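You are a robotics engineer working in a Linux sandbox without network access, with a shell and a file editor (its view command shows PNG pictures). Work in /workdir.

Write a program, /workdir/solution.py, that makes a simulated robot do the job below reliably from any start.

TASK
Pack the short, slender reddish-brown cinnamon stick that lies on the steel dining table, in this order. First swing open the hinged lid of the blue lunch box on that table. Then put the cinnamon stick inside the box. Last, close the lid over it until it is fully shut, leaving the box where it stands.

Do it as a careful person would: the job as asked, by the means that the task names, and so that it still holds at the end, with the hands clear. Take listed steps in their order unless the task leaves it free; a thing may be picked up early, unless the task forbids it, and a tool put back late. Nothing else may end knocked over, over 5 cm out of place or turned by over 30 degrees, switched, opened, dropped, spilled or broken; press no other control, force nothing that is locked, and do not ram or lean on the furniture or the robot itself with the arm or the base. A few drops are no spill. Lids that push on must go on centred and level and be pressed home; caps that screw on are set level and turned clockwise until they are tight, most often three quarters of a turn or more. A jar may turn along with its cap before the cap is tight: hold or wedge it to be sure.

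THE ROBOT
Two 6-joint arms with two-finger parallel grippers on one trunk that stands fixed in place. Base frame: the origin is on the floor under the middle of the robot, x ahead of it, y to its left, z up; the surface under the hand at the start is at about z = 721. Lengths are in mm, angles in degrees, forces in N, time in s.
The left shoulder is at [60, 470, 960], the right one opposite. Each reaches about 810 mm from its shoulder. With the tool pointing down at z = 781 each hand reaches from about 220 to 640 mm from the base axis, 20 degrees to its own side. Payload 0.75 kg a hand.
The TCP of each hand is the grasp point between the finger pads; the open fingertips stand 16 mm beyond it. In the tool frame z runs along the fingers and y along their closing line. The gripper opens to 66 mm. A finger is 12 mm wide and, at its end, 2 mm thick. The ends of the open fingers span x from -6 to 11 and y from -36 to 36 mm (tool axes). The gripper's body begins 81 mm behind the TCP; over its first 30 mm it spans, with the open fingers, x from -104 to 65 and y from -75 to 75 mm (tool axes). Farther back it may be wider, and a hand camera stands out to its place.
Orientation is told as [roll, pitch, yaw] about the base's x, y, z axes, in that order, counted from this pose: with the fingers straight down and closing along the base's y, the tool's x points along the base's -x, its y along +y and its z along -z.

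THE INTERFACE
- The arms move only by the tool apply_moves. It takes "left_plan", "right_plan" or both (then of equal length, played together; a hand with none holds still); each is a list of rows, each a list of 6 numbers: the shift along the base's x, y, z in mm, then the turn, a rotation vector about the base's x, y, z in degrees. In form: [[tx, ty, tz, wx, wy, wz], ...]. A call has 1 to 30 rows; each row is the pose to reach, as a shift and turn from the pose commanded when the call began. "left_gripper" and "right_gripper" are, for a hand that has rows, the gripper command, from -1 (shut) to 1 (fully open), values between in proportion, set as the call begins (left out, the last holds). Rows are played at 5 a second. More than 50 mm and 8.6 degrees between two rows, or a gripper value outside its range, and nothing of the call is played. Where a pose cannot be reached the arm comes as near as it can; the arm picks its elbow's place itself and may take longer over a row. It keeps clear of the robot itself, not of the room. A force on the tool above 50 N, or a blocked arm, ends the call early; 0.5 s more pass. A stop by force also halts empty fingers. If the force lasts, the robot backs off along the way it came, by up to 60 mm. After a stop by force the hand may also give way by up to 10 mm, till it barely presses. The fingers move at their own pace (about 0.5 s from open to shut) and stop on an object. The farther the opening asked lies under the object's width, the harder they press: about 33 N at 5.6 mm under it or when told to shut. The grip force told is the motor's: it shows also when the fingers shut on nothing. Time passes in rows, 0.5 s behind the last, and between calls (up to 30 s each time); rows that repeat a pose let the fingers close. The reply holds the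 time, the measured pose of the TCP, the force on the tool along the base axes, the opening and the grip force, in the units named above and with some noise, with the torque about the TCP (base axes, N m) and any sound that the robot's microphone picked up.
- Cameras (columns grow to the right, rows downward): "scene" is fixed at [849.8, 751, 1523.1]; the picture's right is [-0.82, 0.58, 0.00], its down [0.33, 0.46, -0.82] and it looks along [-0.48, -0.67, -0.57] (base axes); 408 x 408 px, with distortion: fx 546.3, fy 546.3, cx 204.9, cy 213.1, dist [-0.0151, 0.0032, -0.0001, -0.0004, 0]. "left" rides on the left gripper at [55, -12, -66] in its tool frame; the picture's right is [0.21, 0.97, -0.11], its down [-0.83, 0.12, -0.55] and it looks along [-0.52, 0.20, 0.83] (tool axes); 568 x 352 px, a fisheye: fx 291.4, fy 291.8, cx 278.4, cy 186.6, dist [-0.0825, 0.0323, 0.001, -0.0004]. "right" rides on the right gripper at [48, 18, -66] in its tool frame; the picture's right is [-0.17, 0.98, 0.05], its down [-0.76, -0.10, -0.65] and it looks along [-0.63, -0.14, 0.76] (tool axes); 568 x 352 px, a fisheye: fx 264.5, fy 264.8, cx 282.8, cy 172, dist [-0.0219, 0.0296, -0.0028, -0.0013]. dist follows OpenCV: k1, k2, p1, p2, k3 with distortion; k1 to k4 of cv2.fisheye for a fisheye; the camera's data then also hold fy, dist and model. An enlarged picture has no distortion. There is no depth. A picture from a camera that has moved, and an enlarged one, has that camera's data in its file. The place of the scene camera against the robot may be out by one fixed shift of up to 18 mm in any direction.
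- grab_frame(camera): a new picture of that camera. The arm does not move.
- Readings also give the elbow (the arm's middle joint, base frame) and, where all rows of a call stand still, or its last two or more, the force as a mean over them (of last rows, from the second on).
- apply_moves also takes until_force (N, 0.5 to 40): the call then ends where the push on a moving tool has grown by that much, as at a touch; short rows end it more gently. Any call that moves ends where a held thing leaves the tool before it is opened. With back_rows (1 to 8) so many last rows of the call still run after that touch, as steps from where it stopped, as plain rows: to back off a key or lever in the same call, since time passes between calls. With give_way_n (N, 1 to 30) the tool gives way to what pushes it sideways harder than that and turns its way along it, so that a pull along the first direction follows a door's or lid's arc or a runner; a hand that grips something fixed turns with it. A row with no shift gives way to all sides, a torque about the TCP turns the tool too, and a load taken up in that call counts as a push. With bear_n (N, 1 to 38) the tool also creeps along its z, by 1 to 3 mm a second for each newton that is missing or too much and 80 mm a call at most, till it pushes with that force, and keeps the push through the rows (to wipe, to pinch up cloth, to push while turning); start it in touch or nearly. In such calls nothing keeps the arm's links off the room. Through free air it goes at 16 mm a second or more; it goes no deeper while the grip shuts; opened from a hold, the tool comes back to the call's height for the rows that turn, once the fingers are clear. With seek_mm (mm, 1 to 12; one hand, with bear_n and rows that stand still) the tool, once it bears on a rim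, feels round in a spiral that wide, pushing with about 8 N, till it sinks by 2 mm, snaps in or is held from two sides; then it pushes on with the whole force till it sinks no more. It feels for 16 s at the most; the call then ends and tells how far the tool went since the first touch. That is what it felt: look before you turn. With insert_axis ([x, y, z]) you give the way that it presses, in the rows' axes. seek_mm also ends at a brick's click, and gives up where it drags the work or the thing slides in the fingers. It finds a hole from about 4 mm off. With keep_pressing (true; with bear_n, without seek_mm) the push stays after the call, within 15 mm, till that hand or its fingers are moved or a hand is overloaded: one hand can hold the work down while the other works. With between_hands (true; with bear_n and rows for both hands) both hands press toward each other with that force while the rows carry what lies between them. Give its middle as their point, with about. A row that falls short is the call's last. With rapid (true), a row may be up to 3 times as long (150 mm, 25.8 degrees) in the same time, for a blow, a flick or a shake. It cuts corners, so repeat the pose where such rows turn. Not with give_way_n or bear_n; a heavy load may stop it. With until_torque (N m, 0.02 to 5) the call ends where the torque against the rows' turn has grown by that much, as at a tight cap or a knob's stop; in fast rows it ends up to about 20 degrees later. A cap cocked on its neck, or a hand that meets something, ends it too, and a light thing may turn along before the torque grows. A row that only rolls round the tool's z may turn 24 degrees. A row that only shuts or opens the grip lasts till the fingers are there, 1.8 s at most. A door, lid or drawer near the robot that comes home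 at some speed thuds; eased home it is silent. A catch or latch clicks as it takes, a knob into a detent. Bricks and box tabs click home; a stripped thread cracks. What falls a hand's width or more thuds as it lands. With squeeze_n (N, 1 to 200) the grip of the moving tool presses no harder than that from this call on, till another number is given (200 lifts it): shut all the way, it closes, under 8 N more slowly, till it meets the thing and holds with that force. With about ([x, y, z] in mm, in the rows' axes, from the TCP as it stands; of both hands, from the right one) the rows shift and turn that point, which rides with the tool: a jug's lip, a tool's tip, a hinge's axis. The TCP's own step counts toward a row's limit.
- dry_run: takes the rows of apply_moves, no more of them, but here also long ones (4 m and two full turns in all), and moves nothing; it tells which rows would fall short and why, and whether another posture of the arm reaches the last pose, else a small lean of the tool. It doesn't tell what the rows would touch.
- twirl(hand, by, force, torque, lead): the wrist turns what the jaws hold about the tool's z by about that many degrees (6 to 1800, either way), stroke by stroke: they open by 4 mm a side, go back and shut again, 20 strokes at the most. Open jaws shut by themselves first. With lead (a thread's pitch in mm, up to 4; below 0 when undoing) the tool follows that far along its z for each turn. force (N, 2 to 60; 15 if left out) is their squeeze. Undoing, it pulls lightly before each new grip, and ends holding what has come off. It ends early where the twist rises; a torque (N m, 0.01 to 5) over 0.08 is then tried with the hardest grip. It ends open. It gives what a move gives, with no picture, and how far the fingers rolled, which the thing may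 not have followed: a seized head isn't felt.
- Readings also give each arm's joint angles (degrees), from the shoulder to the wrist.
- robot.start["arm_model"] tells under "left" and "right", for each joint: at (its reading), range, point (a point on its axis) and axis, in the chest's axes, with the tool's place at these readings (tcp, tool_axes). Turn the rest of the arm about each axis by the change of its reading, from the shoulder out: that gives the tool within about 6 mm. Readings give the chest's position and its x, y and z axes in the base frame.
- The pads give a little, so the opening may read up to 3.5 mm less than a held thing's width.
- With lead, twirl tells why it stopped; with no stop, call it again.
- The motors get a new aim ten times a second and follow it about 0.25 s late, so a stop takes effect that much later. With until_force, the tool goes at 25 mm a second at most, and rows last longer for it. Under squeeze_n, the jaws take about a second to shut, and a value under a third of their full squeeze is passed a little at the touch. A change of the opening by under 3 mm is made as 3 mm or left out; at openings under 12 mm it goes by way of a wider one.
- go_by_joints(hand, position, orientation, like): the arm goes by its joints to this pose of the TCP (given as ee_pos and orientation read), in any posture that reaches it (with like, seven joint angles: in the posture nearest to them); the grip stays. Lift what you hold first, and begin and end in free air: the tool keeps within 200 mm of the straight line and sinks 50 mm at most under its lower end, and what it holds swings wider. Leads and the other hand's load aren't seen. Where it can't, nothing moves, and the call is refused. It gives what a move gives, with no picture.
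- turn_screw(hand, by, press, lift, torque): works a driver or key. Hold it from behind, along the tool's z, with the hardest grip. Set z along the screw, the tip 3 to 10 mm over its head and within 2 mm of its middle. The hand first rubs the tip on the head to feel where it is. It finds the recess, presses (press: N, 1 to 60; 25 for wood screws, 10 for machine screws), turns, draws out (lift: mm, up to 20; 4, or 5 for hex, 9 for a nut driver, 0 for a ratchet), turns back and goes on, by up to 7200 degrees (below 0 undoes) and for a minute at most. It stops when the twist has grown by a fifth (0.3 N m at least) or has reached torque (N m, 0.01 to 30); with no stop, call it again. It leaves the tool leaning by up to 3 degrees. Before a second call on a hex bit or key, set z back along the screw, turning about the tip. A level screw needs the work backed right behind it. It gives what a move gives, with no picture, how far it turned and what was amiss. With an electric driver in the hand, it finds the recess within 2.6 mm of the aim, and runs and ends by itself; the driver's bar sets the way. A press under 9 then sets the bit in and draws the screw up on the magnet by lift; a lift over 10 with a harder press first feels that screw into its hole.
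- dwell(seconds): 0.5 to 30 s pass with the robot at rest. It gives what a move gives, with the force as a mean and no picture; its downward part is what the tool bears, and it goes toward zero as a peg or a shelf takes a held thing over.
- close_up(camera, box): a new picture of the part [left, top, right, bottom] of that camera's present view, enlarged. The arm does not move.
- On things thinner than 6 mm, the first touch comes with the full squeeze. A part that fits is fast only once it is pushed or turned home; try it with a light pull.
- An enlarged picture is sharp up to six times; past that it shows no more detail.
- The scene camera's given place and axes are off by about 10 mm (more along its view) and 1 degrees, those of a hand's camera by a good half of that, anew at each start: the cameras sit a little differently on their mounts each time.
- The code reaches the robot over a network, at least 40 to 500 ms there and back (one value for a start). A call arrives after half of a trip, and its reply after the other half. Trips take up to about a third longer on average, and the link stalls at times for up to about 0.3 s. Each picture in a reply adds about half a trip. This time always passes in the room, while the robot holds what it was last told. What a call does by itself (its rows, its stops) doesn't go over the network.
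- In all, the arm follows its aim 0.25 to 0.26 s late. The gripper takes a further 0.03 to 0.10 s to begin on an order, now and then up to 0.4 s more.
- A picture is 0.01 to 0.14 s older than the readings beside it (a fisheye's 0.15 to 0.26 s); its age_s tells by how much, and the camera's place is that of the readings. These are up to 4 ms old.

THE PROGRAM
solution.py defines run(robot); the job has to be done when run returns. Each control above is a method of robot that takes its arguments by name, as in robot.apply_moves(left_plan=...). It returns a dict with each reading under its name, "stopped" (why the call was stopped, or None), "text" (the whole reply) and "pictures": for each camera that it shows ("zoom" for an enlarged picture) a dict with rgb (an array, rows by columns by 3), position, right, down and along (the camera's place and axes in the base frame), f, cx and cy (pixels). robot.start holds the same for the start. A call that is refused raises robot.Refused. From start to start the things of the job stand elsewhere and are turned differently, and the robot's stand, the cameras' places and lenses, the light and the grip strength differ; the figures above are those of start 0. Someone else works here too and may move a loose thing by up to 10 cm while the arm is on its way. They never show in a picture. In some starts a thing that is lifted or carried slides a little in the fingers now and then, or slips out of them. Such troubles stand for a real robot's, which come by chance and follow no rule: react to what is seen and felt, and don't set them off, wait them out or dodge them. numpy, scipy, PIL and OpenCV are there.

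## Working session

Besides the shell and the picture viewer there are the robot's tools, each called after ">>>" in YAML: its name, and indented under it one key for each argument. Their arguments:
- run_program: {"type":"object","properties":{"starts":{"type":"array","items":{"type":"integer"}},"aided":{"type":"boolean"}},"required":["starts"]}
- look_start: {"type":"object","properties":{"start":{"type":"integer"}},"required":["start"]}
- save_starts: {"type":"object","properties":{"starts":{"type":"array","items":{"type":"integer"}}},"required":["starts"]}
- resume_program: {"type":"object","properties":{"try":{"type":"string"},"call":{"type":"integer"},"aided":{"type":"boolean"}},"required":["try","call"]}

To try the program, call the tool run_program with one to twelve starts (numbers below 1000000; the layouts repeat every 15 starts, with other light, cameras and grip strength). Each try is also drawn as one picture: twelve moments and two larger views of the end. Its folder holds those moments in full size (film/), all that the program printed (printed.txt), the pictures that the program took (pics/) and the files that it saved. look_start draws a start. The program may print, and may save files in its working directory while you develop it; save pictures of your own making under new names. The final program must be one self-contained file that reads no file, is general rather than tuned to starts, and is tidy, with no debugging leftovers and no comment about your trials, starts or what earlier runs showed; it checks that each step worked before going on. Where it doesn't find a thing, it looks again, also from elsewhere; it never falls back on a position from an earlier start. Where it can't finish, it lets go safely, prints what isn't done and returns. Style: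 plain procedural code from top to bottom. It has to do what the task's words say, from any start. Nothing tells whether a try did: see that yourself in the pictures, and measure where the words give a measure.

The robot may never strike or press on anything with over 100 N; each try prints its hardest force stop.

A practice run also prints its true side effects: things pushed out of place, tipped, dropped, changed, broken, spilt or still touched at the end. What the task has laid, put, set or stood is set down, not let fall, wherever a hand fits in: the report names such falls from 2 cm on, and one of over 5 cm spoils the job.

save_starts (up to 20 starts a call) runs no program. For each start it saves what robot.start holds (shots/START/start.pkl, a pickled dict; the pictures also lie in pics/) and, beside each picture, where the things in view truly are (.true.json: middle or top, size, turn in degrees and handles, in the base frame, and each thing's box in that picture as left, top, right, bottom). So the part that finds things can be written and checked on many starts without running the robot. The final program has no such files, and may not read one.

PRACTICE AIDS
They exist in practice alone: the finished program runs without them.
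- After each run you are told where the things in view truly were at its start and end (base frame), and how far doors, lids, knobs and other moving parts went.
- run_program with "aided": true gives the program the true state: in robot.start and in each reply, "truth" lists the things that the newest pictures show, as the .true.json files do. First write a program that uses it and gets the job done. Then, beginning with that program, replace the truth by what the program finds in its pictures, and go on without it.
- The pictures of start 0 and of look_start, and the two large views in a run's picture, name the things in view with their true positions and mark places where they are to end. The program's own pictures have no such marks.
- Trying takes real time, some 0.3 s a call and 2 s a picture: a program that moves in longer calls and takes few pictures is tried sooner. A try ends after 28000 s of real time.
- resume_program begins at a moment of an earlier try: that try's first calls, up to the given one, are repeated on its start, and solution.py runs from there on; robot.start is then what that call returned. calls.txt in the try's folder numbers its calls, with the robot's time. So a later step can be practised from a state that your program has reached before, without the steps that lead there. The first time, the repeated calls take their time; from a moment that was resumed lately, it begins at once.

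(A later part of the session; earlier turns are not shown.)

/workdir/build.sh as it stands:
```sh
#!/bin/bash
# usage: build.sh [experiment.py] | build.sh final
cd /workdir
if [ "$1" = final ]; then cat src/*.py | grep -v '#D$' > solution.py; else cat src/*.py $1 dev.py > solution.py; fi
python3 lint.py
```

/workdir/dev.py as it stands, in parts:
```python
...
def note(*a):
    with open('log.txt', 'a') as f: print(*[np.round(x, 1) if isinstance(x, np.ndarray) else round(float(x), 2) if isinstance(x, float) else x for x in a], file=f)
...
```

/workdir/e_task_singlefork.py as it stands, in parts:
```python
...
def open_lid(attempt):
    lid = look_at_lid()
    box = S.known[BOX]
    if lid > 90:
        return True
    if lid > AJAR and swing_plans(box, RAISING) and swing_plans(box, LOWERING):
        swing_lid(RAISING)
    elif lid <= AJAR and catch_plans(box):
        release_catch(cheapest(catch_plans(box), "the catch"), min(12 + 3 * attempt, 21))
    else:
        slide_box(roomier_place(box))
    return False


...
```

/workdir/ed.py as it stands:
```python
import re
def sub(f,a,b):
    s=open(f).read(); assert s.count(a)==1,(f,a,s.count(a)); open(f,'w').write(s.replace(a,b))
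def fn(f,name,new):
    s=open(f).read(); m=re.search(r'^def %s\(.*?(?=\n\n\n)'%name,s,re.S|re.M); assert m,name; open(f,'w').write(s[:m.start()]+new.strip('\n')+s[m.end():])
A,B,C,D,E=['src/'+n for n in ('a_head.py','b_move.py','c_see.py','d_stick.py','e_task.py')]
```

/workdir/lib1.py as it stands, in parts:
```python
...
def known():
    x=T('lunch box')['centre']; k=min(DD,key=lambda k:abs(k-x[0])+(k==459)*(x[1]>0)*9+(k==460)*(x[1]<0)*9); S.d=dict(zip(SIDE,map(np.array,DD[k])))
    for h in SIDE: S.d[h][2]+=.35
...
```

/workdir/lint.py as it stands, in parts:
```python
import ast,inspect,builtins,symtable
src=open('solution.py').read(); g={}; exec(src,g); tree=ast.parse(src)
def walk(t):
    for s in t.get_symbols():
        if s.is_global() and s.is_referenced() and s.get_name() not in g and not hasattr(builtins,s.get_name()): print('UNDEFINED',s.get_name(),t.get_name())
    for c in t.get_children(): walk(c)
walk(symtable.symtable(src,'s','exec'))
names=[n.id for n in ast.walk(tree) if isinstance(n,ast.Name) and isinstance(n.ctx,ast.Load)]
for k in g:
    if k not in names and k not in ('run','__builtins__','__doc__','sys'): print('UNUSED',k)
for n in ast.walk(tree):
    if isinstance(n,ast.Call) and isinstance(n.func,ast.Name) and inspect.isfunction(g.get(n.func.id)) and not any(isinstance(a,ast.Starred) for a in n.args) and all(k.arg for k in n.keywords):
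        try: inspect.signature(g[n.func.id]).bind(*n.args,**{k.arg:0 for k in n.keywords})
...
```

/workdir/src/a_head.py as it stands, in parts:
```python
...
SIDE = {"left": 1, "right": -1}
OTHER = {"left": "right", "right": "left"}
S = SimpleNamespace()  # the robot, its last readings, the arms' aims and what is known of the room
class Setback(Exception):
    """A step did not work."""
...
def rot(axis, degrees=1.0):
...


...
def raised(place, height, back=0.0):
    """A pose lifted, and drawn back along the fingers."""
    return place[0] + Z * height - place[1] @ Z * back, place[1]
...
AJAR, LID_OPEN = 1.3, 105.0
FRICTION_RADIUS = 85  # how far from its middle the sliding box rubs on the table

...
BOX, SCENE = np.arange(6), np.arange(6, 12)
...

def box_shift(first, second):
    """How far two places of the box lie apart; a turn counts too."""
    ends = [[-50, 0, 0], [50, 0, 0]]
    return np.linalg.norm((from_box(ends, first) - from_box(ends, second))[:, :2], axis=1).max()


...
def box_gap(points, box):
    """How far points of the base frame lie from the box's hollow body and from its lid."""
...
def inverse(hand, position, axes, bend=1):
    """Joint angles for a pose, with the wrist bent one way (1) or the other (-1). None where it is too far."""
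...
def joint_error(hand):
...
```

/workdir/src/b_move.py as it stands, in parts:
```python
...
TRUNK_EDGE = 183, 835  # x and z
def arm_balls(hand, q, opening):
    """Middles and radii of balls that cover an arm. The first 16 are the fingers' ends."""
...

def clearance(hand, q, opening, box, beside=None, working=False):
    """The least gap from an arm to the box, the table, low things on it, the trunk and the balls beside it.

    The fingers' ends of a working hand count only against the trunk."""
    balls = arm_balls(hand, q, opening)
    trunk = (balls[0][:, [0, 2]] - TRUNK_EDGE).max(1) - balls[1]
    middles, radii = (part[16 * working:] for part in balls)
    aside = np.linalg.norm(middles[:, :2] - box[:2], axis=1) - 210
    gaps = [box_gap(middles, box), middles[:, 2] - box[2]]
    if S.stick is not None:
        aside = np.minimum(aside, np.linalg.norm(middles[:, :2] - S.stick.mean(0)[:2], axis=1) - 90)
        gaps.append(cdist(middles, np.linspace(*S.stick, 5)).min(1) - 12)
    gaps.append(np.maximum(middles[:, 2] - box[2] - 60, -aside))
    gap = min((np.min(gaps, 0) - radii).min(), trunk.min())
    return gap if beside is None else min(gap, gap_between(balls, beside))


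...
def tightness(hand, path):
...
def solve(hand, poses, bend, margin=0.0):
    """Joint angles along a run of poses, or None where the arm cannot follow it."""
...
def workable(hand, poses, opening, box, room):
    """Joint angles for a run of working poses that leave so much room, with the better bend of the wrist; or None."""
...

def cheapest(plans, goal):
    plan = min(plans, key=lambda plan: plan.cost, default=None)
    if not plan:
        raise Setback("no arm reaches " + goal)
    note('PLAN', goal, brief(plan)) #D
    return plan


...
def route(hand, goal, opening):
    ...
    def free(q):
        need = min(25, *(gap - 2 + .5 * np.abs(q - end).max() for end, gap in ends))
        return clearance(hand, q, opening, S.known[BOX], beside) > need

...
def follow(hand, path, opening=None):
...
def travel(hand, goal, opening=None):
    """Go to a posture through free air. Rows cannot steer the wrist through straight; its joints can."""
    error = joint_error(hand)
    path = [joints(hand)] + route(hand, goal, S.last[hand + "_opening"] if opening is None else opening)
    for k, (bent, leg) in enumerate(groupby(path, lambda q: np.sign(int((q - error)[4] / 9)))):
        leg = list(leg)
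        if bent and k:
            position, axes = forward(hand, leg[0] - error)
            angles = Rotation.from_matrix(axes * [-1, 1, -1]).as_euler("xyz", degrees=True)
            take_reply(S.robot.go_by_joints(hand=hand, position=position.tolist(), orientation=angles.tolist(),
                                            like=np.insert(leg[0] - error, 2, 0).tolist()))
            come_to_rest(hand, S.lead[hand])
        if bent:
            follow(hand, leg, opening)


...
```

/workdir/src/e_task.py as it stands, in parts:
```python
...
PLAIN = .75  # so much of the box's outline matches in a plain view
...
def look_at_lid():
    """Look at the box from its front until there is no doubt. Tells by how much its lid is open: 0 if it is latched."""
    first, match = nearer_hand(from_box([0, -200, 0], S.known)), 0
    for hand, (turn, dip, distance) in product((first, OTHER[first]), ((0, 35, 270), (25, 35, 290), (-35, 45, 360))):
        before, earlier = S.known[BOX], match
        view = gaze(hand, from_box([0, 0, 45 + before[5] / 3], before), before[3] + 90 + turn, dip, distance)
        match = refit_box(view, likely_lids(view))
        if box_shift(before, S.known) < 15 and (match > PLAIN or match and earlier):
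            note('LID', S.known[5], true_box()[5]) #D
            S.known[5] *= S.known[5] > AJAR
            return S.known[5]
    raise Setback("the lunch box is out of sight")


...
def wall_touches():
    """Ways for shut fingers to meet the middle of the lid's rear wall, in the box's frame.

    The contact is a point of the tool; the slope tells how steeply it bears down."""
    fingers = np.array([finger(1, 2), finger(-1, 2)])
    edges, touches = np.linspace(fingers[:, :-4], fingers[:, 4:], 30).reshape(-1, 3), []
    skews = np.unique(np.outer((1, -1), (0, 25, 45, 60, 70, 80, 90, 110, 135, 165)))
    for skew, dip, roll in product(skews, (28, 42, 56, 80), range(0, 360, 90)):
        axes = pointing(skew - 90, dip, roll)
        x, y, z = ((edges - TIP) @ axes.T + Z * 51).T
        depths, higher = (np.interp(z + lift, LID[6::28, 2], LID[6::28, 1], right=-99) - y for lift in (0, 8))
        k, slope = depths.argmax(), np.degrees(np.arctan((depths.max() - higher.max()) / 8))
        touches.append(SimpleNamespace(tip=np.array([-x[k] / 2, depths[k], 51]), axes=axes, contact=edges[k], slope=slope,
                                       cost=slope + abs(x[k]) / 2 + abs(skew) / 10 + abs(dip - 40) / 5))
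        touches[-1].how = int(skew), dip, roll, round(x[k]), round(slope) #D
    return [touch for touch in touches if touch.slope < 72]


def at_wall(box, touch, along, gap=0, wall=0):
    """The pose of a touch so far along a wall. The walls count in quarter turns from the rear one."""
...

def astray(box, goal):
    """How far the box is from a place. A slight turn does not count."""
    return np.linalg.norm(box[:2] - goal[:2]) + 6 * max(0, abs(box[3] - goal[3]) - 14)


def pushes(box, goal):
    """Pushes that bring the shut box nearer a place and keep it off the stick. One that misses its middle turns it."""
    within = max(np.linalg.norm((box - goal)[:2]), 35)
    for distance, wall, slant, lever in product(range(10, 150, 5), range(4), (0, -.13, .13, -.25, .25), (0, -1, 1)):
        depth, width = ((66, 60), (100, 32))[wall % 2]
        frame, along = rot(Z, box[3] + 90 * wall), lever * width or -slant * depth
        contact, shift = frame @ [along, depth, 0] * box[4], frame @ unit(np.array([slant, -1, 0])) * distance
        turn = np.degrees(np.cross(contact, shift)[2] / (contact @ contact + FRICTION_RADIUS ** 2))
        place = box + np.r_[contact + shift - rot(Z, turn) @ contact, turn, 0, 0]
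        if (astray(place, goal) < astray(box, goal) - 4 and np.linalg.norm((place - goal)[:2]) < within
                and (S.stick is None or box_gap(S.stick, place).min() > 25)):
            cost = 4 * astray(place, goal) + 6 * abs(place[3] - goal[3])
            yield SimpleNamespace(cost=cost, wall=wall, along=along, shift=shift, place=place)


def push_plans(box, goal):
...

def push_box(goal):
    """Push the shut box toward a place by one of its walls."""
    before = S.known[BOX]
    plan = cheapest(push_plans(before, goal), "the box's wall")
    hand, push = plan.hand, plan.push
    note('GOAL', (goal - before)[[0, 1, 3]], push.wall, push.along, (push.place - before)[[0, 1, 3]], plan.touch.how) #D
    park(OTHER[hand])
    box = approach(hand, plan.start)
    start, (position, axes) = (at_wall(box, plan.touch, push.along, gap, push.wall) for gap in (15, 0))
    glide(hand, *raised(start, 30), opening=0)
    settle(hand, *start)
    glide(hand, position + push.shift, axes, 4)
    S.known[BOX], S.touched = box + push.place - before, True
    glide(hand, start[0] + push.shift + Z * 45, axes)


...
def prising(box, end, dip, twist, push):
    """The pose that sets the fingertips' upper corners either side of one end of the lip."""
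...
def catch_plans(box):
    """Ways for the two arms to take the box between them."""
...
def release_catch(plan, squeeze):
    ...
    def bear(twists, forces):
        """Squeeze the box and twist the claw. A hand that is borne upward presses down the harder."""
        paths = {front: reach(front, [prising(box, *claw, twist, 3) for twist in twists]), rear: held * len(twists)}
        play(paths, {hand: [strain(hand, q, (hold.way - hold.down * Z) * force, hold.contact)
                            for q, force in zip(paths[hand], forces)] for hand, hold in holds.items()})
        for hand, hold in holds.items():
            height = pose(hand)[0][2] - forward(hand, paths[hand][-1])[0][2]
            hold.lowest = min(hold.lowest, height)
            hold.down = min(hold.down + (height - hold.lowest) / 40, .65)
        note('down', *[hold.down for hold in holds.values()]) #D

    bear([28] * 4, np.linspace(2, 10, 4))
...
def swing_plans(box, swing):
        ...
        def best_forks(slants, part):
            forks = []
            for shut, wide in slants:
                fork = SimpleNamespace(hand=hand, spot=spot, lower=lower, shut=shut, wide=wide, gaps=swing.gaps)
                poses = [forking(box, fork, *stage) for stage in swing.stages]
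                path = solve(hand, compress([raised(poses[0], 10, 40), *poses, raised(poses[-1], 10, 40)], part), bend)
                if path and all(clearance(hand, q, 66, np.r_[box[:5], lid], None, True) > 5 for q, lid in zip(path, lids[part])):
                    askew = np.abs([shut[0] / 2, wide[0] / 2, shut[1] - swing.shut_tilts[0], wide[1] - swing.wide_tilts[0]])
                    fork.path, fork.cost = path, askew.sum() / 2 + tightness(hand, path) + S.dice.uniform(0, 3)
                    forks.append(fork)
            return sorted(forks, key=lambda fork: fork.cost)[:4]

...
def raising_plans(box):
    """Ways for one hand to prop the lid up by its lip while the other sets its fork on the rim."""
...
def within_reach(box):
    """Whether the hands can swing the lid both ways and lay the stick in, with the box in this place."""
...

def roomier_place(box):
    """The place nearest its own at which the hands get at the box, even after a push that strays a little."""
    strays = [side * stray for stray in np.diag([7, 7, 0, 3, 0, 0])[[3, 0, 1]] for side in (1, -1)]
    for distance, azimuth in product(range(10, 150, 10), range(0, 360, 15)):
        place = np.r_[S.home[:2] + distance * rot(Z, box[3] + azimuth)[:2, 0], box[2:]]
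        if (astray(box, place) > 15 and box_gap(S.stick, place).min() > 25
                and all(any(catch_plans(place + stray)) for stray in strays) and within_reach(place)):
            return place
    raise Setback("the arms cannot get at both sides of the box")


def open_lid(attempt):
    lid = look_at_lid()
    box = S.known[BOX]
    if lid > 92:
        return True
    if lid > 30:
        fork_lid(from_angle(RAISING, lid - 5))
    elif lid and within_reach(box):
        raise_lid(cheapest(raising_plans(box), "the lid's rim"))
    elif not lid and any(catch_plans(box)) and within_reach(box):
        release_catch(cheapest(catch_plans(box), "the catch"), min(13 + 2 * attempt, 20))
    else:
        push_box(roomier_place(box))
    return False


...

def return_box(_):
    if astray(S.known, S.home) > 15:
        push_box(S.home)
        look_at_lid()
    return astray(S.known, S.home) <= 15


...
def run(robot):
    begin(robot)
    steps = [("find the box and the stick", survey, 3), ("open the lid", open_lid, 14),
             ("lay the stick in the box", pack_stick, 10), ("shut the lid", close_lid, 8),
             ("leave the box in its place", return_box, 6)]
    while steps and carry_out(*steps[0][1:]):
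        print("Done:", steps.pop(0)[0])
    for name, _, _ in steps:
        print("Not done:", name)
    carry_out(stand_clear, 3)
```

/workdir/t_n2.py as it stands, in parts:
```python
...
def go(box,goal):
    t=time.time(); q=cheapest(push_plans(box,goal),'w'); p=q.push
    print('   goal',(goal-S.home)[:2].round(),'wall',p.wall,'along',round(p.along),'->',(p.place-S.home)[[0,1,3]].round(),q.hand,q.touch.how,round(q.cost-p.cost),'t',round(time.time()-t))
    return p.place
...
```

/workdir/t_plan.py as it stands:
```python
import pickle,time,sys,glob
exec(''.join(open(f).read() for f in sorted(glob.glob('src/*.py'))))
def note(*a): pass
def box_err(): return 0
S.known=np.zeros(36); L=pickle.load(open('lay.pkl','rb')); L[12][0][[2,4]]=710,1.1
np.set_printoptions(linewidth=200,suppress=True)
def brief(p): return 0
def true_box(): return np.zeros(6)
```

```bash
cd /workdir && grep -H ^cpu runs/051*/log.txt | cut -c6-; python3 - <<'E'
from ed import *
sub(B,'''    The fingers' ends of a working hand count only against the trunk."""
    balls = arm_balls(hand, q, opening)
    trunk = (balls[0][:, [0, 2]] - TRUNK_EDGE).max(1) - balls[1]
''','''    The fingers' ends of a working hand count only against the trunk, which the robot avoids by its readings."""
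    balls = arm_balls(hand, q, opening)
    trunk = trunk_gap(*balls)
    if trunk < 50:
        trunk = min(trunk, trunk_gap(*arm_balls(hand, q - joint_error(hand), opening)))
''')
sub(B,"trunk.min())","trunk)")
sub(B,'''def clearance(hand''','''def trunk_gap(middles, radii):
    return ((middles[:, [0, 2]] - TRUNK_EDGE).max(1) - radii).min()


def clearance(hand''')
sub(B,"need = min(25, *(","need = min(42 - attempt / 80, *(")
sub(B,'''        if bent:
            follow(hand, leg, opening)
''','''        for first in range(0, len(leg) * abs(bent), 14):
            follow(hand, leg[first:first + 14], opening)
''')
sub(E,'''        if box_shift(before, S.known) < 15 and (match > PLAIN or match and earlier):
''','''        sure = match > PLAIN and abs(S.known[5] - AJAR) > .6
        if box_shift(before, S.known) < 15 and (sure or match and earlier):
''')
sub(E,"if lid > 92:","if lid > 90:")
sub(A,"FRICTION_RADIUS = 85 ","FRICTION_RADIUS = 95 ")
fn(E,'pushes','''
def pushes(box, goal):
    """Pushes that bring the shut box nearer a place and keep it off the stick.

    The box goes square to the wall that is pushed, and turns where the push misses its middle."""
    within = max(np.linalg.norm((box - goal)[:2]), 35)
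    for distance, wall, lever in product(range(8, 150, 4), range(4), (0, -.5, .5, -1, 1)):
        frame, along = rot(Z, box[3] + 90 * wall), lever * (60, 32)[wall % 2]
        turn = -along * distance / (along ** 2 + FRICTION_RADIUS ** 2)
        place = box + np.r_[frame @ [turn / 2, -1, 0] * (distance + turn * along), np.degrees(turn), 0, 0]
        if (astray(place, goal) < astray(box, goal) - 3 and np.linalg.norm((place - goal)[:2]) < within
                and abs(turn) < .3 and (S.stick is None or box_gap(S.stick, place).min() > 25)):
            cost = 4 * astray(place, goal) + 6 * abs(place[3] - goal[3])
            yield SimpleNamespace(cost=cost, wall=wall, along=along, shift=-distance * frame @ Y, place=place)
''')
E
./build.sh; (timeout 570 python3 t_n2.py 4 6 7 > /tmp/a.txt 2>&1 &  timeout 570 python3 t_n2.py 9 13 14 > /tmp/b.txt 2>&1; wait; cat /tmp/a.txt /tmp/b.txt)
```

```text
051_start109/log.txt:cpu 269.14
051_start154/log.txt:cpu 182.83
051_start156/log.txt:cpu 109.47
051_start157/log.txt:cpu 103.97
051_start160/log.txt:cpu 32.87
051_start162/log.txt:cpu 30.96
051_start163/log.txt:cpu 51.76
051_start164/log.txt:cpu 62.69
4 home 188 34
   goal [-86.  28.] wall 3 along 0 -> [ 1. 24.  0.] right (0, 56, 0, 0, 8) 13 t 1
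Traceback (most recent call last):
  File "/workdir/t_n2.py", line 10, in <module>
    while not (P and within_reach(box)): box=go(box,roomier_place(box)); P=list(catch_plans(box))
                                             ~~^^^^^^^^^^^^^^^^^^^^^^^^
  File "/workdir/t_n2.py", line 4, in go
    t=time.time(); q=cheapest(push_plans(box,goal),'w'); p=q.push
                     ~~~~~~~~^^^^^^^^^^^^^^^^^^^^^^^^^^
  File "<string>", line 273, in cheapest
t_plan.Setback: no arm reaches w
9 home 5 35
   goal [-51.  48.] wall 1 along 0 -> [-58.  13.   0.] right (-90, 56, 270, 10, 23) 52 t 4
   goal [-51.  48.] wall 0 along 0 -> [-50.  48.   0.] right (0, 42, 0, 0, 8) 11 t 3
   catch 244 16 (0, 42, 0, 0, 8) 33 raise 30 t 31
   goal [0. 0.] wall 3 along 0 -> [ 8. 35.  0.] right (0, 56, 0, 0, 8) 12 t 8
   goal [0. 0.] wall 2 along 0 -> [0. 0. 0.] left (25, 42, 0, 0, 8) 14 t 1
13 home 47 30
   goal [-18.  24.] wall 3 along 0 -> [-10.  26.   0.] right (0, 56, 180, 1, 8) 12 t 2
   catch 2 50 (80, 42, 270, -18, 17) -45 raise 23 t 27
   goal [0. 0.] wall 1 along 0 -> [0. 0. 0.] left (-25, 56, 0, 0, 8) 14 t 2
14 home 120 43
   goal [-24.  32.] wall 1 along 0 -> [-33.  14.   0.] right (0, 56, 0, 0, 8) 13 t 5
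   catch 157 24 (25, 42, 0, 0, 8) 33 raise 36 t 21
   goal [0. 0.] wall 3 along 0 -> [0. 0. 0.] right (-165, 80, 90, -5, 34) 61 t 2
```

```bash
cd /workdir && python3 - <<'E'
from ed import *
s=open(E).read()
i=s.index('def pushes('); j=s.index('def push_box')
s=s[:i]+'''def pushes(box, goal, wall, along):
    """Pushes on one spot of a wall that bring the shut box nearer a place and keep it off the stick.

    The box goes square to that wall, and turns where the push misses its middle."""
    frame, within = rot(Z, box[3] + 90 * wall), max(np.linalg.norm((box - goal)[:2]), 35)
    for distance in range(8, 150, 4):
        turn = -along * distance / (along ** 2 + FRICTION_RADIUS ** 2)
        place = box + np.r_[frame @ [turn / 2, -1, 0] * (distance + turn * along), np.degrees(turn), 0, 0]
        if (astray(place, goal) < astray(box, goal) - 3 and np.linalg.norm((place - goal)[:2]) < within
                and abs(turn) < .27 and (S.stick is None or box_gap(S.stick, place).min() > 25)):
            cost = 4 * astray(place, goal) + 5 * abs(place[3] - goal[3])
            yield SimpleNamespace(cost=cost, wall=wall, along=along, shift=-distance * frame @ Y, place=place)


def push_plans(box, goal):
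    """The best way to push the box toward a place, for each spot on its walls."""
    for wall, lever in product(range(4), (0, -.5, .5, -1, 1)):
        along = lever * (60, 32)[wall % 2]
        choices, plans = ranked(pushes(box, goal, wall, along)), []
        for touch, hand in product(wall_touches(), SIDE):
            if not choices or len(plans) > 20:
                break
            start, (position, axes) = (at_wall(box, touch, along, gap, wall) for gap in (15, 0))
            path = workable(hand, [raised(start, 35, 25), start], 0, box, 3)
            for push in choices if path else ():
                end = position + push.shift, axes
                if solve(hand, [start, end, raised(end, 45)], np.sign(path[0][4]), 2):
                    cost = push.cost + touch.cost + 2 * tightness(hand, path) + S.dice.uniform(0, 3)
                    plans.append(SimpleNamespace(cost=cost, hand=hand, touch=touch, push=push, start=path[0]))
                    break
        yield from ranked(plans)[:1]


'''+s[j:]
open(E,'w').write(s)
sub(E,'''    """Push the shut box toward a place by one of its walls."""
    before = S.known[BOX]
    plan = cheapest(push_plans(before, goal), "the box's wall")
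''','''    """Push the shut box toward a place by one of its walls, with an eye to the push that has to follow."""
    before = S.known[BOX]
    plans = list(push_plans(before, goal))
    for plan in plans:
        plan.cost += min([0] + [25 + sequel.cost - plan.push.cost for sequel in push_plans(plan.push.place, goal)])
    plan = cheapest(plans, "the box's wall")
''')
sub(E,"return [touch for touch in touches if touch.slope < 72]","return ranked(touch for touch in touches if touch.slope < 72)")
sub(E,"return sorted(forks, key=lambda fork: fork.cost)[:4]","return ranked(forks)[:4]")
sub(B,'''def cheapest(plans, goal):''','''def ranked(plans):
    return sorted(plans, key=lambda plan: plan.cost)


def cheapest(plans, goal):''')
E
python3 - <<'E'
s=open('/workdir/t_n2.py').read()
s=s.replace("q=cheapest(push_plans(box,goal),'w'); p=q.push","plans=list(push_plans(box,goal))\n    for plan in plans: plan.c0=plan.cost; plan.cost+=min([0]+[25+x.cost-plan.push.cost for x in push_plans(plan.push.place,goal)])\n    q=cheapest(plans,'w'); p=q.push").replace("q.cost-p.cost","q.c0-p.cost")
open('/workdir/t_n2.py','w').write(s)
E
./build.sh; (timeout 570 python3 t_n2.py 4 6 7 > /tmp/a.txt 2>&1 &  timeout 570 python3 t_n2.py 9 13 14 > /tmp/b.txt 2>&1; wait; cat /tmp/a.txt /tmp/b.txt)
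```

```text
4 home 188 34
   goal [-86.  28.] wall 3 along 0 -> [ 1. 24.  0.] right (0, 56, 0, 0, 8) 11 t 1
Traceback (most recent call last):
  File "/workdir/t_n2.py", line 12, in <module>
    while not (P and within_reach(box)): box=go(box,roomier_place(box)); P=list(catch_plans(box))
                                             ~~^^^^^^^^^^^^^^^^^^^^^^^^
  File "/workdir/t_n2.py", line 6, in go
    q=cheapest(plans,'w'); p=q.push
  File "<string>", line 277, in cheapest
t_plan.Setback: no arm reaches w
9 home 5 35
   goal [-51.  48.] wall 1 along 0 -> [-58.  13.   0.] right (-90, 56, 270, 10, 23) 51 t 4
   goal [-51.  48.] wall 0 along 0 -> [-50.  48.   0.] right (0, 42, 0, 0, 8) 11 t 0
   catch 244 16 (0, 42, 0, 0, 8) 33 raise 32 t 29
   goal [0. 0.] wall 2 along 0 -> [-58.  13.   0.] left (0, 42, 0, 0, 8) 11 t 5
   goal [0. 0.] wall 3 along 0 -> [ 0. -0.  0.] left (0, 56, 0, 0, 8) 12 t 1
13 home 44 28
   goal [-18.  24.] wall 3 along 0 -> [-10.  26.   0.] right (0, 56, 0, 0, 8) 12 t 2
   catch 2 50 (80, 42, 270, -18, 17) -45 raise 23 t 30
   goal [0. 0.] wall 1 along 0 -> [0. 0. 0.] left (0, 56, 0, 0, 8) 13 t 0
14 home 120 45
   goal [-24.  32.] wall 1 along 16 -> [-32.  15.  -4.] right (0, 56, 0, 0, 8) 12 t 4
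   goal [-54.  27.] wall 1 along 0 -> [-53.  25.  -4.] right (0, 56, 0, 0, 8) 13 t 0
   catch 121 21 (45, 42, 0, 1, 8) 33 raise 28 t 29
Traceback (most recent call last):
  File "/workdir/t_n2.py", line 16, in <module>
    if astray(box,S.home)>15: box=go(box,S.home)
                                  ~~^^^^^^^^^^^^
  File "/workdir/t_n2.py", line 6, in go
    q=cheapest(plans,'w'); p=q.push
  File "<string>", line 277, in cheapest
t_plan.Setback: no arm reaches w
```

```bash
cd /workdir && cat > /tmp/q.py <<'E'
import sys; sys.path.insert(0,'/workdir')
from t_plan import *
S.dice=np.random.default_rng(0)
print([(t.how,round(t.cost)) for t in wall_touches() if t.how[0]<=0 and t.cost>74])
box0,stick=L[4]; box=np.r_[box0[:5],0.]; S.stick=np.array(stick); print(box)
for p in push_plans(box,box+[-86,28,0,0,0,0]): print(p.push.wall,p.push.along,(p.push.place-box)[[0,1,3]].round(),p.touch.how,round(p.cost-p.push.cost),round(p.push.cost))
box0,stick=L[14]; box=np.r_[box0[:5],0.]; S.stick=None; print(box)
for d in (20,30,40,50,60):
    b=box+np.r_[rot(Z,box[3])@X*d,0,0,0]
    print(d,len(list(catch_plans(b))),[(p.push.wall,p.push.along,p.hand[0],p.touch.how,round(p.cost-p.push.cost)) for p in push_plans(b,box)])
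for d in (10,20,30,40,50,60):
    b=box+np.r_[rot(Z,box[3])@Y*-d,0,0,0]; print('front',d,len(list(catch_plans(b))),box_gap(np.array(stick),b).min().round())
E
python3 /tmp/q.py
```

```text
[((-165, 56, 0, 5, 52), 74), ((-90, 28, 270, 87, 20), 75), ((-90, 42, 180, 42, 45), 75), ((-165, 56, 180, 5, 54), 76), ((-135, 56, 90, 13, 53), 76), ((-135, 56, 270, 12, 54), 77), ((-165, 56, 90, -3, 58), 79), ((-165, 56, 270, -3, 58), 79), ((-165, 28, 0, 16, 53), 80), ((-90, 42, 90, 58, 42), 80), ((-80, 28, 0, 65, 38), 81), ((-90, 42, 270, 55, 45), 81), ((-165, 28, 90, 3, 62), 82), ((-165, 28, 270, -3, 62), 83), ((-110, 42, 0, 30, 59), 85), ((-135, 42, 0, 13, 65), 86), ((-90, 28, 0, 60, 45), 86), ((-165, 28, 180, -5, 65), 86), ((-165, 42, 0, 9, 66), 87), ((-110, 42, 180, 32, 60), 88), ((-135, 42, 180, 15, 67), 88), ((-165, 42, 180, 9, 67), 88), ((-110, 28, 90, 74, 39), 89), ((-110, 28, 270, 73, 45), 95), ((-135, 28, 270, 45, 58), 96), ((-135, 28, 90, 50, 55), 96), ((-110, 28, 180, 74, 46), 96), ((-135, 42, 270, 25, 71), 98), ((-110, 42, 270, 45, 65), 98), ((-135, 28, 0, 32, 67), 99), ((-110, 28, 0, 55, 58), 99), ((-110, 42, 90, 49, 66), 102), ((-135, 28, 180, 43, 65), 102)]
[555.         -23.         717.         -92.88828558   1.055        0.        ]
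0 60 [-17.   2.  -7.] (-135, 42, 180, 15, 67) 113 328
3 0 [ 1. 24.  0.] (0, 56, 180, 1, 8) 11 349
3 -16.0 [ 1. 19.  2.] (0, 56, 180, 1, 8) 13 358
3 -32 [ 0. 14.  3.] (-25, 56, 180, 0, 8) 14 364
[ 347.         -172.          724.          157.10428877    1.03          0.        ]
20 0 [(3, 0, 'r', (-70, 56, 90, 0, 8), 20), (3, -16.0, 'r', (-70, 80, 90, -2, 14), 32), (3, 16.0, 'r', (-70, 56, 90, 0, 8), 21), (3, -32, 'r', (-80, 80, 90, 3, 17), 35), (3, 32, 'l', (0, 80, 180, -1, 8), 18)]
30 0 [(3, 0, 'r', (-80, 80, 90, 3, 17), 35), (3, -16.0, 'r', (-165, 80, 90, -5, 34), 64), (3, 16.0, 'r', (-70, 80, 90, -2, 14), 31), (3, 32, 'r', (-70, 56, 90, 0, 8), 19)]
40 153 [(3, 16.0, 'r', (-80, 80, 90, 3, 17), 35), (3, 32, 'l', (-70, 80, 90, -2, 14), 32)]
50 147 [(3, 32, 'r', (-165, 80, 90, -5, 34), 62)]
60 130 []
front 10 0 49.0
front 20 0 39.0
front 30 0 29.0
front 40 0 20.0
front 50 0 10.0
front 60 0 1.0
```

```bash
cd /workdir && cat > /tmp/q.py <<'E'
import sys; sys.path.insert(0,'/workdir')
from t_plan import *
S.dice=np.random.default_rng(0)
for k in (14,9,13,6,4,7):
  box0,stick=L[k]; box=np.r_[box0[:5],0.]; S.stick=np.array(stick); print(k,box.round(2))
  for (front,rear),end in product(OTHER.items(),(1,-1)):
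    R=[t for t in wall_touches() if workable(rear,[raised(at_wall(box,t,end*33,12),35,25),at_wall(box,t,end*33)],0,box,0)]
    print(' ',front,end,'rear',R and (R[0].how,round(R[0].cost)))
    for dip in (30,40,55) if R else ():
        poses=[prising(box,end,dip,*st) for st in ((28,-20),(28,3),(8,3),(-15,3))]
        Q=[inverse(front,*p) for p in poses]
        print('     ',dip,bool(workable(front,[raised(poses[0],25,35),*poses],32,box,-4)),[None if q is None else q.round().astype(int).tolist() for q in Q[1::2]],[None if q is None else round(clearance(front,q,32,box,working=True)) for q in Q])
E
python3 /tmp/q.py
```

```text
14 [ 347.   -172.    724.    157.1     1.03    0.  ]
  left 1 rear ((0, 42, 0, 0, 8), 8)
      30 False [[46, 74, 41, 69, 73, -78], [49, 57, 75, 89, 46, -140]] [-10, 8, 13, 12]
      40 False [[47, 80, 22, 56, 81, -64], [52, 54, 76, 76, 37, -126]] [-2, 17, 18, 17]
      55 False [None, [57, 51, 72, 43, 32, -93]] [None, None, 27, 28]
  left -1 rear ((0, 42, 0, 0, 8), 8)
      30 False [[47, 66, 58, 86, 44, -144], None] [-10, 8, 13, None]
      40 False [[50, 61, 62, 76, 34, -134], None] [-2, 17, 18, None]
      55 False [[55, 58, 61, 41, 26, -99], None] [12, 22, 27, None]
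  right 1 rear []
  right -1 rear []
9 [ 484.   -109.    717.    167.14    1.      0.  ]
  left 1 rear ((0, 42, 0, 0, 8), 8)
      30 False [None, [37, 62, 66, 83, 48, -134]] [-8, None, 13, -3]
      40 False [None, [40, 59, 67, 70, 40, -121]] [None, None, 21, 14]
      55 False [None, [44, 56, 64, 40, 36, -92]] [None, None, 28, 22]
  left -1 rear ((0, 42, 0, 0, 8), 8)
      30 False [[35, 72, 46, 79, 46, -136], None] [-8, 7, None, None]
      40 False [[38, 67, 51, 69, 37, -127], None] [-3, 19, None, None]
      55 False [[43, 64, 51, 38, 30, -96], None] [14, 22, None, None]
  right 1 rear []
  right -1 rear []
13 [ 493.   -138.    720.    -69.21    0.97    0.  ]
  left 1 rear ((-110, 80, 270, 7, 24), 46)
      30 False [None, None] [None, None, None, None]
      40 False [None, None] [None, None, None, None]
      55 False [None, None] [None, None, None, None]
  left -1 rear ((-135, 80, 180, 1, 31), 54)
      30 False [None, None] [None, None, None, None]
      40 False [None, None] [None, None, None, None]
      55 False [None, None] [None, None, None, None]
  right 1 rear []
  right -1 rear []
6 [349.   107.   723.   -87.04   0.98   0.  ]
  left 1 rear ((-70, 42, 270, 0, 8), 15)
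      30 False [[84, 43, 115, -97, 59, -173], [84, 49, 96, -68, 70, 125]] [-47, -44, -36, -37]
      40 False [[80, 38, 119, -101, 48, -173], [82, 46, 95, -59, 65, 117]] [-40, -24, -16, -17]
      55 False [[73, 31, 123, -107, 29, -175], [77, 42, 91, -43, 62, 101]] [-29, -6, -6, -5]
  left -1 rear []
  right 1 rear ((45, 42, 0, 1, 8), 13)
      30 False [[86, 77, 36, -63, 87, 82], [85, 58, 75, -77, 59, 142]] [-47, -44, -36, -37]
      40 False [[84, 83, 17, -54, 95, 71], [83, 53, 78, -69, 51, 135]] [-40, -24, -16, -17]
      55 False [None, [78, 48, 79, -50, 40, 116]] [None, None, -6, -5]
  right -1 rear ((25, 42, 0, 0, 8), 11)
      30 False [[86, 66, 57, -78, 58, 147], None] [-44, -44, -36, None]
      40 False [[83, 60, 64, -72, 48, 143], None] [-38, -24, -15, None]
      55 False [[79, 54, 69, -56, 34, 126], None] [-28, -8, -8, None]
4 [555.   -23.   717.   -92.89   1.06   0.  ]
  left 1 rear []
  left -1 rear []
  right 1 rear []
  right -1 rear []
7 [513.   224.   721.   -65.88   1.08   0.  ]
  left 1 rear []
  left -1 rear []
  right 1 rear ((60, 42, 270, -1, 8), 15)
      30 False [None, [65, 76, 35, -69, 31, 100]] [None, None, None, 0]
      40 False [None, [63, 77, 28, -39, 34, 71]] [None, None, None, 9]
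      55 False [None, None] [None, None, None, None]
  right -1 rear ((45, 42, 0, 1, 8), 13)
      30 False [None, None] [None, None, None, None]
      40 False [None, None] [None, None, None, None]
      55 False [None, None] [None, None, None, None]
```

```bash
cd /workdir && cat > t_n3.py <<'E'
from t_plan import *
from itertools import islice
S.dice=np.random.default_rng(0)
def route_(box,goal):
    plans=list(push_plans(box,goal))
    for plan in plans:
        plan.c0=plan.cost-plan.push.cost; seq=ranked(push_plans(plan.push.place,goal))[:1]; plan.seq=None
        if seq and 25+seq[0].cost<plan.push.cost: plan.cost+=25+seq[0].cost-plan.push.cost; plan.seq=seq[0]
    if not plans: return 'NONE'
    p=ranked(plans)[0]
    return '%d: '%p.cost+' '.join('w%d/%d(%d)'%(x.push.wall,x.push.along,x.touch.cost) for x in (p,p.seq) if x)
def places(box):
    strays = [side * stray for stray in np.diag([7, 7, 0, 3, 0, 0])[[3, 0, 1]] for side in (1, -1)]
    for d,az,turn in sorted(product(range(10,150,10),range(0,360,30),(0,-10,10)),key=lambda c:c[0]+abs(c[2])/2):
        place=box+np.r_[d*rot(Z,box[3]+az)[:,0],turn,0,0]
        if box_gap(S.stick,place).min()>25 and all(any(catch_plans(place+s)) for s in strays): yield (d,az,turn),place
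for k in map(int,sys.argv[1:]):
    box0,stick=L[k]; box=np.r_[box0[:5],0.]; S.stick=np.array(stick); S.home=box; t=time.time(); print(k)
    for c,place in islice(places(box),9):
        there=route_(box,place); S.stick=None; back=route_(place,box); S.stick=np.array(stick)
        print('  ',c,'there',there,'| back',back,'t',round(time.time()-t),flush=True)
E
(timeout 570 python3 t_n3.py 4 6 7 > /tmp/a.txt 2>&1 &  timeout 570 python3 t_n3.py 9 13 14 > /tmp/b.txt 2>&1; wait; cat /tmp/a.txt /tmp/b.txt)
```

```text
4
   (30, 270, -10) there 181: w0/60(88) | back 26: w2/-60(8) t 6
   (40, 270, -10) there 220: w0/60(88) | back 39: w2/-30(8) t 10
   (50, 240, -10) there 213: w3/32(11) | back 59: w1/-16(11) w2/-30(8) t 16
   (50, 270, -10) there 260: w0/60(88) | back 29: w2/-30(8) t 18
   (60, 240, -10) there 243: w3/32(11) | back 57: w2/-30(8) w1/0(13) t 26
   (60, 270, -10) there 299: w0/60(88) | back 35: w2/-30(8) t 28
   (70, 240, -10) there 275: w3/32(11) | back 76: w2/-30(8) w1/0(11) t 36
   (70, 270, -10) there 342: w0/60(88) | back 41: w2/-30(8) t 38
   (80, 240, -10) there 308: w3/32(11) | back 78: w1/-32(11) w2/0(8) t 46
6
   (40, 60, 0) there 57: w1/0(8) w2/0(17) | back 55: w3/0(8) w0/0(15) t 12
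   (50, 60, 0) there 57: w1/0(8) w2/0(17) | back 57: w0/0(15) w3/0(8) t 24
   (60, 60, -10) there 64: w2/30(18) w1/0(8) | back 71: w0/-30(18) w3/0(8) t 38
   (60, 60, 10) there 75: w2/-30(17) w1/0(8) | back 58: w0/30(15) w3/0(8) t 50
   (60, 90, -10) there 47: w2/30(17) | back 47: w0/-30(18) t 54
   (70, 30, 0) there 56: w1/0(8) w2/0(16) | back 55: w3/0(8) w0/0(15) t 66
   (70, 30, -10) there 68: w1/32(11) w2/0(16) | back 82: w3/-16(11) w0/-30(15) t 78
   (70, 30, 10) there 59: w2/-60(16) w1/0(8) | back 59: w3/0(8) w0/60(15) t 88
   (70, 60, -10) there 72: w1/-16(11) w2/30(17) | back 86: w3/-16(11) w0/-30(18) t 100
7
   (80, 300, 10) there 69: w1/16(10) w0/-30(18) | back 92: w3/32(13) w2/0(8) t 23
   (90, 300, 10) there 70: w1/16(10) w0/-30(15) | back 75: w3/32(13) w2/0(8) t 33
   (100, 300, 10) there 103: w1/-32(10) w0/0(15) | back 57: w3/32(13) w2/0(8) t 43
   (100, 330, 10) there 91: w1/0(10) w0/-30(15) | back 93: w3/16(14) w2/0(8) t 51
   (110, 300, 0) there 69: w1/0(10) w0/0(15) | back 56: w3/0(17) w2/0(8) t 60
   (110, 330, 0) there 59: w0/0(18) w1/0(10) | back 62: w3/0(13) w2/0(8) t 70
   (110, 300, 10) there 87: w1/-32(10) w0/0(15) | back 70: w3/32(13) w2/0(8) t 80
   (110, 330, 10) there 84: w0/0(15) w1/-16(11) | back 68: w3/16(14) w2/0(8) t 89
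   (120, 330, 0) there 52: w0/0(15) w1/0(10) | back 55: w3/0(13) w2/0(8) t 99
9
   (30, 330, 10) there 110: w1/-16(40) w0/-60(8) | back 75: w3/0(11) w2/60(10) t 8
   (40, 0, 10) there 83: w1/-32(40) | back 38: w3/32(11) t 10
   (40, 300, 10) there 87: w0/-60(8) | back 73: w2/30(13) w3/16(11) t 16
   (40, 330, 10) there 108: w1/0(40) w0/-60(8) | back 62: w3/0(11) w2/60(10) t 24
   (50, 0, 10) there 81: w1/-32(40) | back 29: w3/32(11) t 27
   (50, 30, 10) there 94: w1/0(40) w2/-60(8) | back 55: w0/60(8) w3/0(11) t 34
   (50, 300, 10) there 100: w0/-30(10) | back 59: w3/16(11) w2/30(10) t 41
   (50, 330, 10) there 101: w1/0(40) w0/-60(8) | back 57: w2/60(13) w3/0(11) t 49
   (60, 0, 10) there 91: w1/-16(40) | back 39: w3/32(11) t 52
13
   (10, 120, 10) there 62: w2/-60(13) | back 120: w0/60(74) t 2
   (10, 150, 10) there 74: w3/-32(13) | back 80: w1/32(13) t 6
   (10, 180, 10) there 56: w3/-32(13) | back 60: w1/32(13) t 7
   (10, 210, 10) there 73: w3/-32(13) | back 68: w1/32(13) t 8
   (10, 240, 10) there 128: w0/-60(68) | back 69: w2/60(10) t 11
   (10, 270, 10) there 109: w0/-60(68) | back 49: w2/60(8) t 12
   (10, 300, 10) there 126: w0/-60(74) | back 58: w2/60(10) t 13
   (20, 120, 10) there 58: w2/-60(10) | back 123: w0/60(76) t 18
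   (20, 150, 10) there 65: w2/-60(10) w3/-32(13) | back 95: w1/32(13) t 25
14
   (10, 0, 10) there 55: w1/-32(13) | back 63: w3/32(16) t 2
   (10, 30, 10) there 73: w1/-32(13) | back 72: w3/32(16) t 4
   (10, 60, 10) there 62: w2/-60(8) | back 71: w0/60(10) t 9
   (10, 270, 10) there 43: w0/-60(8) | back 50: w2/60(10) t 10
   (10, 300, 10) there 60: w0/-60(10) | back 61: w2/60(15) t 11
   (10, 330, 10) there 75: w1/-32(13) | back 83: w3/32(16) t 14
   (20, 0, 10) there 48: w1/-32(13) | back 72: w3/32(30) t 16
   (20, 30, 10) there 69: w1/-32(13) w2/-60(8) | back 93: w3/32(30) t 19
   (20, 60, 10) there 67: w2/-60(8) | back 72: w0/60(10) t 29
```

```bash
cd /workdir && python3 - <<'E'
from ed import *
fn(E,'astray','''
def astray(box, goal):
    return np.linalg.norm((box - goal)[[0, 1, 3]] * [1, 1, 1.5])
''')
s=open(E).read()
i=s.index('def astray'); j=s.index('def pushes(')
s=s[:i]+s[j:]
s=s.replace('astray(S.known, ','box_shift(S.known, ').replace('astray(','box_shift(')
open(E,'w').write(s)
fn(A,'box_shift','''
def box_shift(first, second):
    """How far two places of the box lie apart; a turn counts too."""
    return np.linalg.norm((first[:4] - second[:4]) * [1, 1, 0, 1.5])
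''')
sub(E,"    frame, within = rot(Z, box[3] + 90 * wall), max(np.linalg.norm((box - goal)[:2]), 35)\n","    frame = rot(Z, box[3] + 90 * wall)\n")
sub(E,'''        if (box_shift(place, goal) < box_shift(box, goal) - 3 and np.linalg.norm((place - goal)[:2]) < within
                and abs(turn) < .27 and (S.stick is None or box_gap(S.stick, place).min() > 25)):
            cost = 4 * box_shift(place, goal) + 5 * abs(place[3] - goal[3])
''','''        if box_shift(place, goal) < box_shift(box, goal) - 4 and abs(turn) < .27 and off_stick(place):
            cost = 4 * box_shift(place, goal) + 2 * abs(place[3] - goal[3])
''')
sub(E,'''def pushes(box''','''def off_stick(box):
    return S.stick is None or box_gap(S.stick, box).min() > 25


def pushes(box''')
sub(E,'''def push_box(goal):
    """Push the shut box toward a place by one of its walls, with an eye to the push that has to follow."""
    before = S.known[BOX]
    plans = list(push_plans(before, goal))
    for plan in plans:
        plan.cost += min([0] + [25 + sequel.cost - plan.push.cost for sequel in push_plans(plan.push.place, goal)])
    plan = cheapest(plans, "the box's wall")
''','''def push_routes(box, goal):
    """First pushes toward a place. Their cost takes in the push that has to follow."""
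    for plan in push_plans(box, goal):
        plan.cost += min([0] + [25 + sequel.cost - plan.push.cost for sequel in push_plans(plan.push.place, goal)])
        yield plan


def push_box(goal):
    before = S.known[BOX]
    plan = cheapest(push_routes(before, goal), "the box's wall")
''')
fn(E,'roomier_place','''
def roomier_place(box):
    """The place nearest its own at which the hands get at the box, even after a push that strays a little."""
    strays = [side * stray for stray in np.diag([7, 7, 0, 3, 0, 0])[[3, 0, 1]] for side in (1, -1)]
    for distance, turn, azimuth in product(range(10, 150, 10), (0, -1, 1), range(0, 360, 30)):
        place = S.home + np.r_[distance * rot(Z, S.home[3] + azimuth) @ X, turn * min(distance / 3.5, 12), 0, 0]
        if (box_shift(box, place) > 12 and off_stick(place) and all(any(catch_plans(place + stray)) for stray in strays)
                and any(push_plans(box, place)) and within_reach(place)
                and (distance < 30 or any(plan.cost < 130 for plan in push_routes(place, S.home)))):
            return place
    raise Setback("the arms cannot get at both sides of the box")
''')
fn(E,'return_box','''
def return_box(attempt):
    if box_shift(S.known, S.home) > 15:
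        push_box(S.home)
        look_at_lid()
    return box_shift(S.known, S.home) <= 15 + 3 * attempt
''')
E
cat > t_n2.py <<'E'
from t_plan import *
S.dice=np.random.default_rng(0)
def go(box,goal):
    t=time.time(); q=cheapest(push_routes(box,goal),'w'); p=q.push
    print('   goal',(goal-S.home)[[0,1,3]].round(),'wall',p.wall,'along',round(p.along),'->',(p.place-S.home)[[0,1,3]].round(),q.hand,q.touch.how,'t',round(time.time()-t))
    return p.place
for k in map(int,sys.argv[1:]):
    box0,stick=L[k]; box=np.r_[box0[:5],0.]; S.stick=np.array(stick); S.home=box; P=list(catch_plans(box)); t=time.time(); print(k)
    while not (P and within_reach(box)): box=go(box,roomier_place(box)); P=list(catch_plans(box))
    p=min(P,key=lambda p:p.cost); print('   catch',len(P),round(p.cost),p.touch.how,p.along,'raise',round(min(p.cost for p in raising_plans(box))),'t',round(time.time()-t),flush=True)
    S.stick=None
    for _ in range(4):
        if box_shift(box,S.home)>15: box=go(box,S.home)
E
./build.sh; (timeout 570 python3 t_n2.py 4 6 7 > /tmp/a.txt 2>&1 &  timeout 570 python3 t_n2.py 9 13 14 > /tmp/b.txt 2>&1; wait; cat /tmp/a.txt /tmp/b.txt)
```

```text
4
   goal [-34.  22. -11.] wall 3 along 32 -> [ 2. 25. -5.] right (0, 56, 0, 0, 8) t 2
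   goal [-40.   2. -11.] wall 1 along 32 -> [ -4.  -7. -12.] left (45, 56, 90, -2, 8) t 2
   goal [-34.  22. -11.] wall 3 along 0 -> [  1.  13. -12.] right (0, 56, 180, 1, 8) t 2
   goal [-34.  22. -11.] wall 0 along 60 -> [-21.  20. -20.] right (-135, 56, 0, 7, 49) t 0
   goal [-40.   2. -11.] wall 1 along -32 -> [-30.  -3. -15.] left (25, 56, 180, 0, 8) t 1
   catch 19 29 (-70, 42, 270, 0, 8) 33 raise 14 t 67
   goal [0. 0. 0.] wall 2 along -60 -> [  4. -10.  -2.] right (0, 42, 0, 0, 8) t 1
6
   goal [ 36. -18.   0.] wall 1 along 0 -> [  1. -20.   0.] left (0, 42, 0, 0, 8) t 7
   goal [ 36. -18.   0.] wall 2 along 0 -> [ 37. -18.   0.] left (0, 80, 180, -1, 8) t 2
   catch 7 50 (-80, 56, 270, 12, 17) 33 raise 33 t 40
   goal [0. 0. 0.] wall 3 along 0 -> [36.  2.  0.] right (0, 42, 0, 0, 8) t 3
   goal [0. 0. 0.] wall 0 along 0 -> [-0.  0.  0.] left (70, 42, 270, 0, 8) t 0
7
   goal [ -9. -90.  12.] wall 0 along -30 -> [-51. -29.  11.] left (70, 42, 270, 0, 8) t 3
   goal [ -9. -90.  12.] wall 1 along 0 -> [ -9. -88.  11.] left (0, 42, 90, -5, 8) t 0
   catch 68 26 (70, 42, 90, 0, 8) 33 raise 17 t 74
   goal [0. 0. 0.] wall 3 along 16 -> [-50. -21.   3.] right (-60, 42, 270, 1, 8) t 4
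   goal [0. 0. 0.] wall 2 along 0 -> [-4.  3.  3.] left (0, 42, 0, 0, 8) t 1
9
   goal [-39.   9.  11.] wall 1 along -32 -> [-43.   6.   9.] right (-90, 56, 270, 10, 23) t 1
   catch 247 16 (0, 42, 0, 0, 8) 33 raise 23 t 13
   goal [0. 0. 0.] wall 3 along 32 -> [0. 0. 0.] right (0, 56, 0, 0, 8) t 1
13
   goal [ 3. 20.  6.] wall 3 along -32 -> [-7. 17.  4.] right (-45, 42, 0, -1, 8) t 1
   catch 3 32 (70, 42, 90, 0, 8) -45 raise 28 t 16
   goal [0. 0. 0.] wall 1 along 32 -> [0. 0. 0.] left (0, 56, 180, 1, 8) t 0
14
   goal [-18.   8.   6.] wall 1 along -32 -> [-20.   8.   4.] right (-25, 56, 0, 0, 8) t 0
   catch 173 19 (25, 42, 0, 0, 8) 33 raise 43 t 12
   goal [0. 0. 0.] wall 3 along 32 -> [0. 0. 0.] right (-70, 56, 180, 3, 17) t 1
```

```bash
cd /workdir && python3 - <<'E'
from ed import *
sub(E,"open_lid, 14)","open_lid, 20)")
sub(E,"        note('down', *[hold.down for hold in holds.values()]) #D\n","")
E
./build.sh
```

```text
(no output)
```

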